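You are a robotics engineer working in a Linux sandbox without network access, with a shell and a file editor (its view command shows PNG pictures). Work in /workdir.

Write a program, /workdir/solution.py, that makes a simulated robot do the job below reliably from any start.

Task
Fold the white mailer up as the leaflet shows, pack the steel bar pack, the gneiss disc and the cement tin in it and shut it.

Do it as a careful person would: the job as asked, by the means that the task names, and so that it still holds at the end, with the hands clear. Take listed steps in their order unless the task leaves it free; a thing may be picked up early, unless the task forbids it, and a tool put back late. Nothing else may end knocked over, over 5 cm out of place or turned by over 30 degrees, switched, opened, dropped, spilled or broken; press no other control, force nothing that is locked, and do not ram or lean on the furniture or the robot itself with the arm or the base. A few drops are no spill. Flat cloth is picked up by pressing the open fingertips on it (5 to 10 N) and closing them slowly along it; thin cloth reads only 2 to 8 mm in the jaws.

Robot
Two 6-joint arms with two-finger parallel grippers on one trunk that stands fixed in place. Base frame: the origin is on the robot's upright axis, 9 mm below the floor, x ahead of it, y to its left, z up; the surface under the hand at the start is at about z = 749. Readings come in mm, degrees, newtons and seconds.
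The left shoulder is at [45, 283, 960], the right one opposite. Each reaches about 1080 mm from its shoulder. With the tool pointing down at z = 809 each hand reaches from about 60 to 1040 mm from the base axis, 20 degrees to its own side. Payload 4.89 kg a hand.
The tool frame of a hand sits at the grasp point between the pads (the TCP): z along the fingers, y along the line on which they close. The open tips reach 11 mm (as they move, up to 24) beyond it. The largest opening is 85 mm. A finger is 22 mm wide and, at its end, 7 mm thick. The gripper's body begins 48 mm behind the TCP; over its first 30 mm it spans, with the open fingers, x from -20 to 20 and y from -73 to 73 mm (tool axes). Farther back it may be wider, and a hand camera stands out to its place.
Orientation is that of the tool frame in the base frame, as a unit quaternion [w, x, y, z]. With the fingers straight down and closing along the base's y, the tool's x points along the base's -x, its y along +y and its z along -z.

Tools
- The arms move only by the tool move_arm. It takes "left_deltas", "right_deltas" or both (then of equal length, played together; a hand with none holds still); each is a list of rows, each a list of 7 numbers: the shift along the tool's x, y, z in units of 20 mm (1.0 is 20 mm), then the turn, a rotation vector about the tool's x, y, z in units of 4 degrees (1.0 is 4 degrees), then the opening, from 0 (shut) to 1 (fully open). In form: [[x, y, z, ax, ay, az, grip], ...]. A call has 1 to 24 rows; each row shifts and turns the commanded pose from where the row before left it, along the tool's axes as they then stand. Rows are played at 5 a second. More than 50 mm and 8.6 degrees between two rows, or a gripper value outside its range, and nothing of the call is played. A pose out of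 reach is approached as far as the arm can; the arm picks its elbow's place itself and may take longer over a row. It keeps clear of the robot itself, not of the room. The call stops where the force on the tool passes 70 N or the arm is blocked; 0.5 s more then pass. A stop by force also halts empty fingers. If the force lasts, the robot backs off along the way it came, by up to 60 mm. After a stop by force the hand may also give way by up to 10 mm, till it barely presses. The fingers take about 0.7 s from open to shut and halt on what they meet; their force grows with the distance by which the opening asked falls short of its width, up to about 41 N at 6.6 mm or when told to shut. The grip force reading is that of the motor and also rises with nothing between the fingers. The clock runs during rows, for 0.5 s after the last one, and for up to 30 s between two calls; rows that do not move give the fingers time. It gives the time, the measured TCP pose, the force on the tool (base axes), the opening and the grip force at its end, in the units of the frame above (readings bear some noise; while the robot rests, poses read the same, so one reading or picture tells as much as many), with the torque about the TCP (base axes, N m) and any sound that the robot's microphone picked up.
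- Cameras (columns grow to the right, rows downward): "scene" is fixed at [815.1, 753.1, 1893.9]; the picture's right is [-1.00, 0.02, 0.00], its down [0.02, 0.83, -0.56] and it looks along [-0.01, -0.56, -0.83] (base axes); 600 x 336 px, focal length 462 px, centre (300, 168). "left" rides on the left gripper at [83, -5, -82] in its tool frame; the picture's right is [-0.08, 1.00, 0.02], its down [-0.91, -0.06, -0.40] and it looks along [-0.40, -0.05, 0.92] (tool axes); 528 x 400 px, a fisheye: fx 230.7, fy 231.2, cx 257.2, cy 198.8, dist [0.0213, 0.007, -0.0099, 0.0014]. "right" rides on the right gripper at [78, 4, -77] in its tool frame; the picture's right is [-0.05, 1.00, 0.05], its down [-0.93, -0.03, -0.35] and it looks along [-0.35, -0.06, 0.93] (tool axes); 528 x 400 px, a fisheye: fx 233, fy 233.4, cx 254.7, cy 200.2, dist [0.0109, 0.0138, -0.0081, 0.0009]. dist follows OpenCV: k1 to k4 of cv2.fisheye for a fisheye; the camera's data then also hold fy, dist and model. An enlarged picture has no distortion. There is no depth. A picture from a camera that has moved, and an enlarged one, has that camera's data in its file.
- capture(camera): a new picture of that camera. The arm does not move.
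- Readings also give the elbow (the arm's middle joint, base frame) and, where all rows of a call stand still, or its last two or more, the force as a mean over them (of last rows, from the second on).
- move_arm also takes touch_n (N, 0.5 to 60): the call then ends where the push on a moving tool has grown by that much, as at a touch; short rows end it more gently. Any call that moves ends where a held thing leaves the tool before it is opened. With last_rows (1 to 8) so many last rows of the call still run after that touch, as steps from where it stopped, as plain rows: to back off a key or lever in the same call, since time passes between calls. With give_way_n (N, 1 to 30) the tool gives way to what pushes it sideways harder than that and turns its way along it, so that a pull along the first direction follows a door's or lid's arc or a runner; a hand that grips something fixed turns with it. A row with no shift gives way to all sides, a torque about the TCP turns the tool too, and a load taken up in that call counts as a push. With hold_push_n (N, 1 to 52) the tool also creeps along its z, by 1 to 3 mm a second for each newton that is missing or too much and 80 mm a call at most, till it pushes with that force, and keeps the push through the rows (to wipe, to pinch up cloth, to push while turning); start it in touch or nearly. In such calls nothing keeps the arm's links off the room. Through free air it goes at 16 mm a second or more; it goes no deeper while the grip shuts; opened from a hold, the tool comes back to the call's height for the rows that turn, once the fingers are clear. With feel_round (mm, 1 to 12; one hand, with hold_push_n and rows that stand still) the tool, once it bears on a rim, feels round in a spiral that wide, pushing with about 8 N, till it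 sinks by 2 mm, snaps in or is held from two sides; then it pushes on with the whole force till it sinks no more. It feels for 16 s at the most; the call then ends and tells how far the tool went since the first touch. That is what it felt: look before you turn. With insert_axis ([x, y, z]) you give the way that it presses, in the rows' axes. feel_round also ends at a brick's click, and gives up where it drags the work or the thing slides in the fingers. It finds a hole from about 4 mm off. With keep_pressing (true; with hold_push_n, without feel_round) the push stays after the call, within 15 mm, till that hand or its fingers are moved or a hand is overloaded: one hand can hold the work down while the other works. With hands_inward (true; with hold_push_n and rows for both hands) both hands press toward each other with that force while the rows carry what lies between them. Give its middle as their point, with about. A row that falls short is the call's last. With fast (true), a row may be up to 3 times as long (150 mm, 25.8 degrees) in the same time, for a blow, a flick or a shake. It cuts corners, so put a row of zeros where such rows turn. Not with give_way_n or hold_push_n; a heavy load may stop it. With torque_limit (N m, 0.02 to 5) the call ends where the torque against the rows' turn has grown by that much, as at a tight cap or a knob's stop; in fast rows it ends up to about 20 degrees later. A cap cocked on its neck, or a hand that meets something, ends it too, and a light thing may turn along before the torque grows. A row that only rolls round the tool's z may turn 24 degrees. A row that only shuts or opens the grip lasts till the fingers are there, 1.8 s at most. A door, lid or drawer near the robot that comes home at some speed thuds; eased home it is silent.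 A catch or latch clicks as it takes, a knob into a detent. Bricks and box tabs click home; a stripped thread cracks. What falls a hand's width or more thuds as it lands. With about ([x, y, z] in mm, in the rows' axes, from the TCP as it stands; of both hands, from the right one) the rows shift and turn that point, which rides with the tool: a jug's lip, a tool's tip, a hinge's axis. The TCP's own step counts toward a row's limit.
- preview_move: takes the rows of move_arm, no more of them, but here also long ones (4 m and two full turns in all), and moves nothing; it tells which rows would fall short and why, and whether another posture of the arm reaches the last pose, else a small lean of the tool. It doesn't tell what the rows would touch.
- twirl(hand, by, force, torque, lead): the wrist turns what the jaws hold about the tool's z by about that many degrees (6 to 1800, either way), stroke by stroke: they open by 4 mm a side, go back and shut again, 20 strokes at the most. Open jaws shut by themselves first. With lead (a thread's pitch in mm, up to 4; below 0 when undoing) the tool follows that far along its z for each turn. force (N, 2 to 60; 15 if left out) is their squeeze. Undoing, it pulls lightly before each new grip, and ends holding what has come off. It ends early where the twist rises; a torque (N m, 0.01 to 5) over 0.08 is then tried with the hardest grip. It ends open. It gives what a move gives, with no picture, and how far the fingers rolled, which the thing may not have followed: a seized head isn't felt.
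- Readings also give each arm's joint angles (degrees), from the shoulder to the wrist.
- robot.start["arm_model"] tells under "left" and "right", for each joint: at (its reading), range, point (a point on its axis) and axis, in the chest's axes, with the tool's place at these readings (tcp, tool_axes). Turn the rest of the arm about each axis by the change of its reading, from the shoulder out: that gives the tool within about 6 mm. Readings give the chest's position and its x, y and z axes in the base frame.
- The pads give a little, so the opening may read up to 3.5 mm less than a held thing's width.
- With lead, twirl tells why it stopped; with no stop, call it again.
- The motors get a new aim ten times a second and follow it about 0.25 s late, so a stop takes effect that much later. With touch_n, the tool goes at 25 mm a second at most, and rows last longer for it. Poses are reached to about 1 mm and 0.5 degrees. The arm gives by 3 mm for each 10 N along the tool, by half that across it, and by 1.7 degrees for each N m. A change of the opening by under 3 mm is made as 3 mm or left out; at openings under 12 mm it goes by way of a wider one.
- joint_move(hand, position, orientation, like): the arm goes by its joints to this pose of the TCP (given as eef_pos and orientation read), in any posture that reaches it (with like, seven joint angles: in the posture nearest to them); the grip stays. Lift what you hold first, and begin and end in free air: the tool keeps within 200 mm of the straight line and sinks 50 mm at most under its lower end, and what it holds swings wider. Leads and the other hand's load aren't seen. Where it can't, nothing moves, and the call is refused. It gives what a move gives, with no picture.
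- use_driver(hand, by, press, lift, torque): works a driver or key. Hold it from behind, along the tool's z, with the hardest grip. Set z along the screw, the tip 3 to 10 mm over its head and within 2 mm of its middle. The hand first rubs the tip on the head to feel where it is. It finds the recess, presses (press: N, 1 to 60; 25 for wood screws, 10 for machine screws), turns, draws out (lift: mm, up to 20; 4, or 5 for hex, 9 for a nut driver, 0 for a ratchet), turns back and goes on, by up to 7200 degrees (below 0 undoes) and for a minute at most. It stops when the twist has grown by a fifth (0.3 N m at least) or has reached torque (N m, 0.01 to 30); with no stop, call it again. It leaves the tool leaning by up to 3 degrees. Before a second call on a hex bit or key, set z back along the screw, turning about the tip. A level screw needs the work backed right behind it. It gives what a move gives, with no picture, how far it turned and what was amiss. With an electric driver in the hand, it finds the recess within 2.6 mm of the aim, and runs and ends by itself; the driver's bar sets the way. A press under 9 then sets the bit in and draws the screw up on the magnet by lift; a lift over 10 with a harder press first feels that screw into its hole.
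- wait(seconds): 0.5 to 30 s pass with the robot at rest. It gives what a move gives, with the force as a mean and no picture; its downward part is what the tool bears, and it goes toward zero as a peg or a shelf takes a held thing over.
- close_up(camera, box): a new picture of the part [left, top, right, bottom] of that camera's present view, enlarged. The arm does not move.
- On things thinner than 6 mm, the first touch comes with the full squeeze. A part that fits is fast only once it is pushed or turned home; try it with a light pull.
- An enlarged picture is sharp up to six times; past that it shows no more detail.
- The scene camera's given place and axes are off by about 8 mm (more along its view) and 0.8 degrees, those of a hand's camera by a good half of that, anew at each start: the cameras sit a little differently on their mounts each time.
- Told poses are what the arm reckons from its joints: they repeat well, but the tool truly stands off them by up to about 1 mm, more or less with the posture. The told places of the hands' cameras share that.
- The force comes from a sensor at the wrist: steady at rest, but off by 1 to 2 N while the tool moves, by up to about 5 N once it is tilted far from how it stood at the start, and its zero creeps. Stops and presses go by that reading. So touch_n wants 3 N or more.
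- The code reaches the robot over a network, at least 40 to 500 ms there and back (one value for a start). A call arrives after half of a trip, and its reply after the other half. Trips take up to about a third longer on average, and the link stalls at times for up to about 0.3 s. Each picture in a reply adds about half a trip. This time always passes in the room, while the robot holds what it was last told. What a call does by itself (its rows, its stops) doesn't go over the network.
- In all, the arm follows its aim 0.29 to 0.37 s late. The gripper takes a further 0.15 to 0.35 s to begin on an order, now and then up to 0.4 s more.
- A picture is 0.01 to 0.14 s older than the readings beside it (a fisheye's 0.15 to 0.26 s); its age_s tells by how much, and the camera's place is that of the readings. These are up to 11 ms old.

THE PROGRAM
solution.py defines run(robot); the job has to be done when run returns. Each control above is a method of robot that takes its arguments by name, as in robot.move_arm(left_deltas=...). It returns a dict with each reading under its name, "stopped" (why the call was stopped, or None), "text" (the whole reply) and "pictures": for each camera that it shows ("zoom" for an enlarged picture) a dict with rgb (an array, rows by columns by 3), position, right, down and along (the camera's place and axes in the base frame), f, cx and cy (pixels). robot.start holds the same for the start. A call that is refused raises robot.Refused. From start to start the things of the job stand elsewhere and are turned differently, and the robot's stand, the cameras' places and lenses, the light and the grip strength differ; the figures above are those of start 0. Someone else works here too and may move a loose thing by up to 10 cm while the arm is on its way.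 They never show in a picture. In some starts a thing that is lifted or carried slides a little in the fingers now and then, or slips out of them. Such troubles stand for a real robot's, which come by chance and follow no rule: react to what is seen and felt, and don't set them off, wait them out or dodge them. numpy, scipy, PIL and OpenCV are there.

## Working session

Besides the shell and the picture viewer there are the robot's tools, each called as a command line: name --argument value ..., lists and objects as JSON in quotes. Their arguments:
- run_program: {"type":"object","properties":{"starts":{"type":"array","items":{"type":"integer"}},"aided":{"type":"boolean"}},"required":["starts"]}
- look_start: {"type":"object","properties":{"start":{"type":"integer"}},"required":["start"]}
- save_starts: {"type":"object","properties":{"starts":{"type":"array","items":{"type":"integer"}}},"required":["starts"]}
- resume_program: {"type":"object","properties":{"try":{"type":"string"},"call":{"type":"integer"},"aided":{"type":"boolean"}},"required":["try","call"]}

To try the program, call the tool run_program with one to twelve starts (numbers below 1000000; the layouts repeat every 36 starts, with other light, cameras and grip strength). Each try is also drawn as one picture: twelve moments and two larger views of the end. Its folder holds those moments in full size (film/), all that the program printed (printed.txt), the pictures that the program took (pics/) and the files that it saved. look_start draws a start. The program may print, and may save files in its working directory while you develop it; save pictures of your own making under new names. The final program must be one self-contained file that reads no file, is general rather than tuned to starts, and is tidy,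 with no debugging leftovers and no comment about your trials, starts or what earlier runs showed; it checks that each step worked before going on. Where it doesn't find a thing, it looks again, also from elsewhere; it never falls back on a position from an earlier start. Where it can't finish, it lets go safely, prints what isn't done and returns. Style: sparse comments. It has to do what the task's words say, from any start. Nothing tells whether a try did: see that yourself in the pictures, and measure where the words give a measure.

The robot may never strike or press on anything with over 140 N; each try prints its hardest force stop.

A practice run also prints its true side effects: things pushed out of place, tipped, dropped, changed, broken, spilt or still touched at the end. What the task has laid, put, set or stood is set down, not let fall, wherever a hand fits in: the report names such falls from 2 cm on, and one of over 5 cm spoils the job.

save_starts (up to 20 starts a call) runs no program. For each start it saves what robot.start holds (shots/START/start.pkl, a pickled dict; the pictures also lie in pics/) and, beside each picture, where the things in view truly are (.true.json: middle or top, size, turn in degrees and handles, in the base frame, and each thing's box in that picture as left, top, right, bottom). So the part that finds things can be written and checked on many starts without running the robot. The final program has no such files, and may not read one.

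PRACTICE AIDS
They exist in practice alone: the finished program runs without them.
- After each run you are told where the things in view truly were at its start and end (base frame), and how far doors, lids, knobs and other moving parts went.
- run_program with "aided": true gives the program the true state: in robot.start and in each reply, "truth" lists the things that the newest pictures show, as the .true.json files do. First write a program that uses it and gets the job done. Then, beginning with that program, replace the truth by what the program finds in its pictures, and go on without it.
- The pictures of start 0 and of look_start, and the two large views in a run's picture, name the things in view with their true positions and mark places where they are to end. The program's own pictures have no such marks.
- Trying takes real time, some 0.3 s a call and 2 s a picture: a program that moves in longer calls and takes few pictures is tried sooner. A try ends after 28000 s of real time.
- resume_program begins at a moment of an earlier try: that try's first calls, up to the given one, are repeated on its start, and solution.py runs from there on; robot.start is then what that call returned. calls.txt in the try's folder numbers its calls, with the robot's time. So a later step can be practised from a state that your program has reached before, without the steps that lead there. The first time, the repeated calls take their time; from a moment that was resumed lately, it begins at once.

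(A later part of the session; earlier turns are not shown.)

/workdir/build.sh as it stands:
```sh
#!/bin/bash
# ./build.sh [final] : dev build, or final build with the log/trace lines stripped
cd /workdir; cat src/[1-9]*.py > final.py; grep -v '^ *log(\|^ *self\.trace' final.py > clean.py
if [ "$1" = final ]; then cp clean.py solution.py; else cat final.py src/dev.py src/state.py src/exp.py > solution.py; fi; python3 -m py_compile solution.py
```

run_program --starts '[108,143]' --aided true

```text
start 108: the program ran to its end; ended at 647 s after 291 calls; force stops 0; side effects: none; picture: runs/054_start108/film.png
truly, at the start (base frame, mm): white mailer middle [732.0, 113.0, 751.0], turned -128.0 degrees; steel bar pack middle [1037.0, 122.0, 758.0], turned 152.0 degrees; white mailer inside top [735.0, 111.0, 752.0], turned -128.0 degrees; gneiss disc middle [630.0, -230.0, 759.0], turned 66.0 degrees; cement tin middle [521.0, -98.0, 758.0], turned 52.0 degrees; white mailer front wall middle [659.0, 170.0, 751.0], turned to 0.0 degrees (shut 90.0, open 0.0); white mailer left front ear middle [737.0, 270.0, 751.0], turned to -0.0 degrees (shut 90.0, open 0.0); white mailer right inner wall middle [607.0, -48.0, 751.0], turned to 0.0 degrees (shut 90.0, open 0.0); white mailer right wall top middle [628.0, -21.0, 751.0], turned to 0.0 degrees (shut 90.0, open 0.0); white mailer right front ear middle [582.0, 69.0, 751.0], turned to -0.0 degrees (shut 90.0, open 0.0); white mailer left outer wall middle [815.0, 220.0, 751.0], turned to 0.0 degrees (shut 90.0, open 0.0); white mailer right outer wall middle [649.0, 7.0, 751.0], turned to 0.0 degrees (shut 90.0, open 0.0); white mailer right back ear middle [727.0, -44.0, 751.0], turned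 to 0.0 degrees (shut 90.0, open 0.0); white mailer left wall top middle [836.0, 248.0, 751.0], turned to 0.0 degrees (shut 90.0, open 0.0); white mailer left inner wall middle [857.0, 275.0, 751.0], turned to 0.0 degrees (shut 90.0, open 0.0); white mailer right lid wing middle [808.0, -91.0, 751.0], turned to 0.0 degrees (shut 90.0, open 0.0)
truly, at the end (base frame, mm): white mailer middle [694.0, 65.0, 751.0], turned -123.0 degrees; steel bar pack middle [728.0, 110.0, 761.0], turned 147.0 degrees; white mailer inside top [697.0, 63.0, 752.0], turned -123.0 degrees; gneiss disc middle [560.0, -312.0, 759.0], turned 66.0 degrees; cement tin middle [430.0, -189.0, 758.0], turned 52.0 degrees; white mailer right lid wing middle [682.0, -65.0, 875.0], turned to 0.0 degrees (shut 90.0, open 0.0); white mailer left lid wing middle [808.0, 128.0, 875.0], turned to 0.0 degrees (shut 90.0, open 0.0); white mailer left wall top middle [748.0, 149.0, 814.0], turned to 85.8 degrees (shut 90.0, open 0.0); white mailer right wall top middle [639.0, -19.0, 814.0], turned to 88.5 degrees (shut 90.0, open 0.0); white mailer right front ear middle [611.0, 0.0, 781.0], turned to 89.5 degrees (shut 90.0, open 0.0); white mailer left outer wall middle [750.0, 152.0, 783.0], turned to 89.6 degrees (shut 90.0, open 0.0); white mailer right outer wall middle [637.0, -22.0, 783.0], turned to 89.6 degrees (shut 90.0, open 0.0); white mailer left inner wall middle [746.0, 146.0, 783.0], turned to 93.5 degrees (shut 90.0, open 0.0); white mailer right inner wall middle [641.0, -16.0, 783.0], turned to 90.8 degrees (shut 90.0, open 0.0); white mailer right back ear middle [668.0, -37.0, 781.0], turned to 89.5 degrees (shut 90.0, open 0.0); white mailer tuck flap middle [745.0, 32.0, 962.0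], turned to -0.2 degrees (shut 90.0, open 0.0)
truly, parts that move: white mailer front wall turns from 90 (shut) to 0 (open) degrees: 0 at the start, -4.2 to 142.5 on the way, 90.1 at the end; white mailer left front ear turns from 90 (shut) to 0 (open) degrees: -0 at the start, -16.9 to 162.2 on the way, 89.5 at the end; white mailer right inner wall turns from 90 (shut) to 0 (open) degrees: 0 at the start, 0 to 120.6 on the way, 90.8 at the end; white mailer right wall top turns from 90 (shut) to 0 (open) degrees: 0 at the start, 0 to 99.1 on the way, 88.5 at the end; white mailer right front ear turns from 90 (shut) to 0 (open) degrees: -0 at the start, -16.9 to 163.5 on the way, 89.5 at the end; white mailer left outer wall turns from 90 (shut) to 0 (open) degrees: 0 at the start, 0 to 90.5 on the way, 89.6 at the end; white mailer right outer wall turns from 90 (shut) to 0 (open) degrees: 0 at the start, 0 to 90.4 on the way, 89.6 at the end; white mailer right back ear turns from 90 (shut) to 0 (open) degrees: 0 at the start, -16.4 to 151.3 on the way, 89.5 at the end
done

start 143: the program ran to its end; ended at 635 s after 419 calls; force stops 0; side effects: none; picture: runs/054_start143/film.png
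truly, at the start (base frame, mm): white mailer middle [595.0, 439.0, 734.0], turned -57.0 degrees; steel bar pack middle [611.0, 789.0, 741.0], turned 82.0 degrees; white mailer inside top [598.0, 441.0, 736.0], turned -57.0 degrees; gneiss disc middle [486.0, 79.0, 742.0], turned -135.0 degrees; cement tin middle [560.0, 158.0, 741.0], turned 159.0 degrees; white mailer left outer wall middle [521.0, 552.0, 734.0], turned to 0.0 degrees (shut 90.0, open 0.0); white mailer left wall top middle [502.0, 581.0, 734.0], turned to 0.0 degrees (shut 90.0, open 0.0); white mailer left inner wall middle [483.0, 610.0, 734.0], turned to 0.0 degrees (shut 90.0, open 0.0); white mailer left back ear middle [602.0, 596.0, 734.0], turned to 0.0 degrees (shut 90.0, open 0.0); white mailer left front ear middle [448.0, 496.0, 734.0], turned to -0.0 degrees (shut 90.0, open 0.0); white mailer back wall middle [673.0, 490.0, 734.0], turned to -0.0 degrees (shut 90.0, open 0.0); white mailer left lid wing middle [687.0, 637.0, 734.0], turned to 0.0 degrees (shut 90.0, open 0.0); white mailer front wall middle [517.0, 388.0, 734.0], turned to 0.0 degrees (shut 90.0, open 0.0); white mailer right front ear middle [588.0, 282.0, 734.0], turned to -0.0 degrees (shut 90.0, open 0.0); white mailer lid middle [749.0, 540.0, 734.0], turned to -0.0 degrees (shut 90.0, open 0.0); white mailer right inner wall middle [707.0, 268.0, 734.0], turned to 0.0 degrees (shut 90.0, open 0.0)
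truly, at the end (base frame, mm): white mailer middle [482.0, 128.0, 734.0], turned -93.0 degrees; steel bar pack middle [492.0, 183.0, 744.0], turned -9.0 degrees; white mailer inside top [486.0, 128.0, 736.0], turned -93.0 degrees; gneiss disc middle [813.0, -43.0, 742.0], turned -135.0 degrees; cement tin middle [605.0, 678.0, 741.0], turned 159.0 degrees; white mailer right lid wing middle [536.0, 10.0, 858.0], turned to -0.0 degrees (shut 90.0, open 0.0); white mailer left lid wing middle [548.0, 240.0, 858.0], turned to 0.0 degrees (shut 90.0, open 0.0); white mailer right wall top middle [476.0, 28.0, 798.0], turned to 84.8 degrees (shut 90.0, open 0.0); white mailer left wall top middle [487.0, 228.0, 798.0], turned to 88.5 degrees (shut 90.0, open 0.0); white mailer right outer wall middle [476.0, 25.0, 766.0], turned to 89.6 degrees (shut 90.0, open 0.0); white mailer left outer wall middle [487.0, 232.0, 766.0], turned to 89.6 degrees (shut 90.0, open 0.0); white mailer right inner wall middle [476.0, 32.0, 767.0], turned to 94.5 degrees (shut 90.0, open 0.0); white mailer left inner wall middle [487.0, 225.0, 767.0], turned to 90.8 degrees (shut 90.0, open 0.0); white mailer tuck flap middle [540.0, 125.0, 945.0], turned to -1.5 degrees (shut 90.0, open 0.0); white mailer lid middle [542.0, 125.0, 857.0], turned to 2.4 degrees (shut 90.0, open 0.0); white mailer front wall middle [420.0, 132.0, 766.0], turned to 89.9 degrees (shut 90.0, open 0.0)
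truly, parts that move: white mailer left outer wall turns from 90 (shut) to 0 (open) degrees: 0 at the start, 0 to 90.4 on the way, 89.6 at the end; white mailer left wall top turns from 90 (shut) to 0 (open) degrees: 0 at the start, 0 to 94.6 on the way, 88.5 at the end; white mailer left inner wall turns from 90 (shut) to 0 (open) degrees: 0 at the start, -0.1 to 118 on the way, 90.8 at the end; white mailer left back ear turns from 90 (shut) to 0 (open) degrees: 0 at the start, -14.2 to 163.1 on the way, 89.5 at the end; white mailer left front ear turns from 90 (shut) to 0 (open) degrees: -0 at the start, -22.9 to 160.4 on the way, 89.5 at the end; white mailer back wall turns from 90 (shut) to 0 (open) degrees: -0 at the start, -0 to 141.7 on the way, 89.4 at the end; white mailer left lid wing turns from 90 (shut) to 0 (open) degrees: 0 at the start, 0 to 0 on the way, 0 at the end; white mailer front wall turns from 90 (shut) to 0 (open) degrees: 0 at the start, -4 to 144.6 on the way, 89.9 at the end
done
```

```bash
cd /workdir && ls -d runs/05[45]*; d=$(ls -d runs/05[45]_start108 | tail -1); sed -n '/^-- 6/,/^-- 8/p' $d/log.txt | sed 's/  */ /g' | cut -c1-175; d=$(ls -d runs/05[45]_start143 | tail -1); sed -n '/^-- 1 /,/^-- 2/p' $d/log.txt | grep -v agreed | sed 's/  */ /g' | cut -c1-120; sed -n '/^-- 10/,$p' $d/log.txt | grep 'down\|pushed\|thing' | sed 's/  */ /g' | cut -c1-120
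```

```text
runs/054_start108
runs/054_start143
-- 6 rolling the left wall over
172 408.8 pinched l[-221 -69 170] e1 w0 F[1 0 0] r[ 51 -62 42] e1 w3 F[1 0 4] box [ 0 -1 0 0] bw=72 fw=90 lbe=91 lfe=93 rbe=87 rfe=94
174 412.0 lifted l[-236 -46 170] e1 w0 F[ 1 -1 0] r[ 54 -62 71] e1 w3 F[ 0 1 -2] box [ 0 -1 0 12] bw=72 fw=79 lfe=93 rbe=87 rfe=94 row=4
176 417.3 lowered l[-230 6 7] e1 w0 F[ 0 -2 0] r[ 51 -62 42] e2 w3 F[1 1 1] box [1 0 0 0] bw=72 fw=90 lbe=91 lfe=93 liw=4 low=9 lwt=5 rbe=87 rfe=94
179 424.9 level l[-83 -1 73] e2 w53 F[-1 0 4] r[ 51 -62 42] e2 w3 F[2 1 0] box [1 0 0 0] bw=72 fw=90 lbe=99 lfe=93 liw=30 low=90 lwt=54 rbe=87 rfe=94
183 434.4 upright l[-83 -1 72] e1 w52 F[0 1 2] r[ 50 72 224] e1 w0 F[ 0 2 -2] box [ 8 -1 -1 0] bw=89 fw=84 lbe=91 lfe=93 liw=33 low=90 lwt=54 l=2 tf=1
185 438.2 near l[-95 0 21] e2 w33 F[-1 0 5] r[ 51 72 223] e1 w0 F[ 0 1 -2] box [-1 -2 -1 0] bw=89 fw=86 lbe=91 lfe=91 liw=60 low=90 lwt=99 l=2 tf=1
187 443.7 righted l[-101 -1 21] e1 w9 F[0 0 1] r[ 51 72 223] e1 w0 F[ 0 1 -2] box [0 0 0 0] bw=89 fw=84 lbe=90 lfe=90 liw=119 low=90 lwt=60 l=2 tf=1
188 445.2 lean l[-101 2 24] e3 w12 F[-1 0 6] r[ 51 72 223] e1 w0 F[ 0 2 -1] box [0 2 0 1] bw=89 fw=84 lbe=90 lfe=90 liw=111 low=90 lwt=69 l=3 tf=1
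189 446.6 lean l[-101 2 24] e4 w14 F[-1 0 8] r[ 51 72 224] e1 w0 F[ 0 1 -1] box [0 2 0 1] bw=89 fw=84 lbe=90 lfe=90 liw=104 low=90 lwt=77 l=3 tf=1
 >> 190 heard: click, click
190 448.0 lean l[-102 2 24] e5 w16 F[-2 0 9] r[ 51 72 224] e1 w0 F[ 0 2 -1] box [0 2 0 1] bw=89 fw=84 lbe=90 lfe=90 liw=97 low=90 lwt=83 l=3 tf=1
 ~~ drift right [ 1.4 0.5 -1.2] 0.35
 fits 0.61 0.61 {'lid': -1, 'flap': 5, ('outer', -1): 90}
 fits 0.26 0.26 {'front': 76, ('front ear', 1): 94, ('front ear', -1): 87, 'back': 86, 'lid': 4, 'flap': 2, ('wing', 1): 6, ('wing', -1): -13, ('back ear', 1): 87, ('back ear'
200 463.9 inspected l[-219 -76 170] e1 w0 F[ 0 -1 0] r[221 -63 171] e0 w0 F[ 0 0 -1] box [-1 1 0 0] liw=96 low=90 lwt=83 rbe=87 rfe=94 tf=1
== state 7 call 200
-- 7 pressing its tabs home
 >> 202 touch
202 474.5 tamp l[-100 0 67] e0 w0 F[0 0 3] r[221 -63 171] e0 w0 F[ 0 1 -1] box [-1 1 0 0] bw=89 fw=88 liw=94 low=90 lwt=86 l=2 rfe=94 tf=1
== state 8 call 203
-- 8 rolling the right wall over
-- 1 laying the blank at the table's edge
 park cement tin -1 180 0 [-799.2 160.7 0. ]
 ~~ drift right [-1.8 -1. 1.8] 0.23
 spot cement tin [0.51]
 thing cement tin err [-1.5 -1. ] size [53.4 53.4] [55. 55. 17.] 
 >> 29 touch
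 29 50.5 set down l[-194 140 3] e0 w54 F[0 0 1] r[ 758 -703 261] e0 w85 F[-1 0 0] box [0 1 0 0] 
 park gneiss disc 1 180 0 [-117.5 477.2 0. ]
 spot gneiss disc [0.06]
 thing gneiss disc err [1.4 1.3] size [56.1 56.1] [57. 57. 17.] 
 park gneiss disc 1 180 0 [-117.5 477.2 0. ]
 spot gneiss disc [0.06]
 thing gneiss disc err [-0.1 0.3] size [57.5 57.5] [57. 57. 17.] 
 park gneiss disc 1 180 0 [-117.5 477.2 0. ]
 spot gneiss disc [0.07]
 thing gneiss disc err [0.8 0.6] size [55.9 55.9] [57. 57. 17.] 
 55 86.4 set down l[-213 -68 263] e1 w85 F[0 0 0] r[524 -79 3] e5 w57 F[0 0 6] box [0 1 0 0] 
 holds {1: ('top', 0), -1: ('top', 180)} 5 5
 64 98.5 down l[-131 57 3] e2 w0 F[-1 -1 6] r[124 68 8] e1 w0 F[ 0 -1 0] box [1 0 0 0] 
 65 101.8 slid l[-134 61 3] e6 w0 F[-4 5 10] r[128 67 5] e4 w0 F[-3 2 5] box [-37 47 0 0] 
 followed False
 holds {1: ('front', 1), -1: ('wing', -1)} 5 5
 78 113.5 down l[-146 139 0] e2 w0 F[ 0 -1 5] r[176 -83 0] e2 w0 F[ 0 -1 2] box [1 0 0 0] 
 79 117.4 slid l[-132 137 0] e5 w0 F[-3 5 8] r[169 -76 0] e3 w0 F[-2 2 5] box [-2 6 1 0] 
 ~~ drift left [0.9 0.7 1.6] 0.16
 followed True
 holds {1: ('wing', 1), -1: ('wing', -1)} 24 24
 92 129.4 down l[-146 140 0] e2 w0 F[0 0 3] r[122 142 7] e2 w0 F[1 0 0] box [1 0 0 0] 
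 95 145.8 slid l[-127 134 0] e4 w0 F[-3 -5 10] r[129 135 0] e3 w0 F[-2 4 6] box [3 1 1 0] 
 ~~ drift left [-1.8 -1.8 -0.2] 0.11
 followed True
 holds {1: ('wing', 1), -1: ('wing', -1)} 13 13
108 156.8 down l[-147 139 0] e2 w0 F[-1 0 6] r[147 139 0] e2 w0 F[-1 0 3] box [0 0 0 0] 
 >> 109 touch
109 159.2 slid l[-131 134 0] e0 w0 F[1 2 6] r[129 135 0] e0 w0 F[ 1 -2 2] box [ 5 -1 1 0] 
 ~~ drift left [1.2 0.5 2.7] 0.23
 followed False
 holds {1: ('top', 0), -1: ('top', 180)} 5 5
122 170.6 down l[-132 58 3] e2 w0 F[-1 0 3] r[134 62 3] e2 w0 F[ 2 -5 10] box [1 1 0 0] 
 >> 123 touch
123 172.0 slid l[-131 62 3] e0 w0 F[0 1 0] r[135 60 3] e0 w0 F[ 0 -1 1] box [4 0 0 0] 
 followed False
 holds {1: ('wing', 1), -1: ('wing', -1)} 5 5
136 183.6 down l[-148 138 0] e2 w0 F[-1 -1 6] r[146 139 0] e2 w0 F[ 0 -1 4] box [0 0 0 0] 
 >> 137 touch
137 185.8 slid l[-127 139 0] e0 w0 F[0 3 6] r[132 129 0] e0 w0 F[ 1 -2 3] box [ 3 -1 -2 0] 
 ~~ drift right [-0.3 0.6 2.5] 0.26
 ~~ drift left [1.5 0.1 3.1] 0.23
 followed False
 holds {1: ('top', 0), -1: ('top', 180)} 5 5
150 197.2 down l[-132 59 3] e2 w0 F[-1 -1 5] r[133 62 3] e2 w0 F[ 0 -1 5] box [1 0 0 0] 
 >> 151 touch
151 199.3 slid l[-133 64 3] e0 w0 F[0 1 2] r[133 59 3] e0 w0 F[ 0 -1 1] box [10 1 4 0] 
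 followed False
 holds {1: ('wing', 1), -1: ('wing', -1)} 5 5
164 210.9 down l[-148 139 0] e2 w0 F[-1 -1 6] r[146 139 0] e2 w0 F[ 0 -1 4] box [1 0 0 0] 
 >> 165 touch
165 213.5 slid l[-128 138 0] e0 w0 F[0 0 0] r[132 130 0] e0 w0 F[ 1 -3 6] box [ 3 -1 -1 0] 
 ~~ drift right [-1.2 -0.1 2.8] 0.00
 followed False
 holds {1: ('top', 0), -1: ('top', 180)} 5 5
 ~~ drift right [ 0.7 -0.2 -0.3] 0.54
178 224.7 down l[-133 59 3] e2 w0 F[-1 0 3] r[133 60 3] e2 w0 F[ 0 -1 3] box [0 0 0 0] 
 >> 179 touch
179 226.4 slid l[-133 56 3] e0 w0 F[0 2 3] r[133 65 3] e0 w0 F[0 0 0] box [11 5 4 0] 
 followed False
 holds {1: ('wing', 1), -1: ('wing', -1)} 5 5
192 237.8 down l[-148 138 0] e2 w0 F[ 0 -1 5] r[147 138 0] e2 w0 F[ 0 -2 5] box [ 0 0 -1 0] 
 >> 193 touch
193 240.2 slid l[-133 134 0] e0 w0 F[2 2 6] r[126 124 0] e0 w0 F[ 1 -4 6] box [-5 -6 -2 0] 
 ~~ drift right [-0.3 0.3 3.3] 0.00
 ~~ drift left [1.2 0.6 3.2] 0.11
 followed False
 holds {1: ('top', 0), -1: ('top', 180)} 5 5
206 251.4 down l[-133 59 3] e2 w0 F[0 0 4] r[133 62 3] e2 w0 F[-1 0 3] box [1 1 0 0] 
 >> 207 touch
207 253.3 slid l[-133 62 3] e0 w0 F[-1 1 0] r[133 60 3] e0 w0 F[ 0 -1 1] box [9 2 4 0] 
 followed False
 holds {1: ('wing', 1), -1: ('wing', -1)} 5 5
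220 264.8 down l[-148 139 0] e2 w0 F[-1 -1 7] r[146 138 0] e2 w0 F[ 0 -1 5] box [0 1 0 0] 
221 267.9 slid l[-131 132 0] e3 w0 F[-4 -6 10] r[128 134 0] e3 w0 F[-1 3 6] box [ 5 -1 2 0] 
 followed True
 holds {1: ('wing', 1), -1: ('wing', -1)} 7 7
234 279.1 down l[-148 138 0] e2 w0 F[-1 -2 8] r[146 136 0] e2 w0 F[ 0 -2 5] box [-1 0 0 0] 
235 283.2 slid l[-129 135 0] e3 w0 F[-1 4 6] r[130 135 0] e3 w0 F[1 3 6] box [1 3 0 0] 
 followed True
 edge 37 -0.5 0.2
251 297.8 studied l[-170 49 170] e1 w0 F[ 0 1 -1] r[170 49 170] e1 w0 F[0 0 0] box [0 0 0 0] 
== state 2 call 251
-- 2 raising the back wall
 thing steel bar pack err [-0.3 0.1] size [69.1 46.7] [74. 48. 16.] yaw err -0
393 600.4 set down l[-27 5 10] e0 w48 F[1 2 0] r[224 -71 183] e0 w85 F[-1 -1 0] box [-2 -2 0 0] bw=89 fw=90 liw=91 low=9
 thing steel bar pack err [ 0.9 -1.1] size [69.1 48. ] [74. 48. 16.] yaw err 0
405 619.0 down l[15 6 8] e1 w0 F[ 1 1 -1] r[ 40 62 214] e0 w3 F[-1 0 0] box [1 3 0 0] bw=89 fw=90 liw=91 low=90 lwt=88 l
406 620.5 pushed l[-19 6 9] e1 w0 F[ 1 0 -1] r[ 40 62 213] e1 w3 F[-1 0 -1] box [-1 4 0 0] bw=89 fw=90 liw=91 low=90 lwt
 thing steel bar pack err [1.5 0.4] size [69.1 48. ] [74. 48. 16.] yaw err 0
```

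```bash
cd /workdir && ./build.sh final && diff solution.py good_053.py && echo same && wc solution.py
```

```text
same
 1875 11246 91179 solution.py
```

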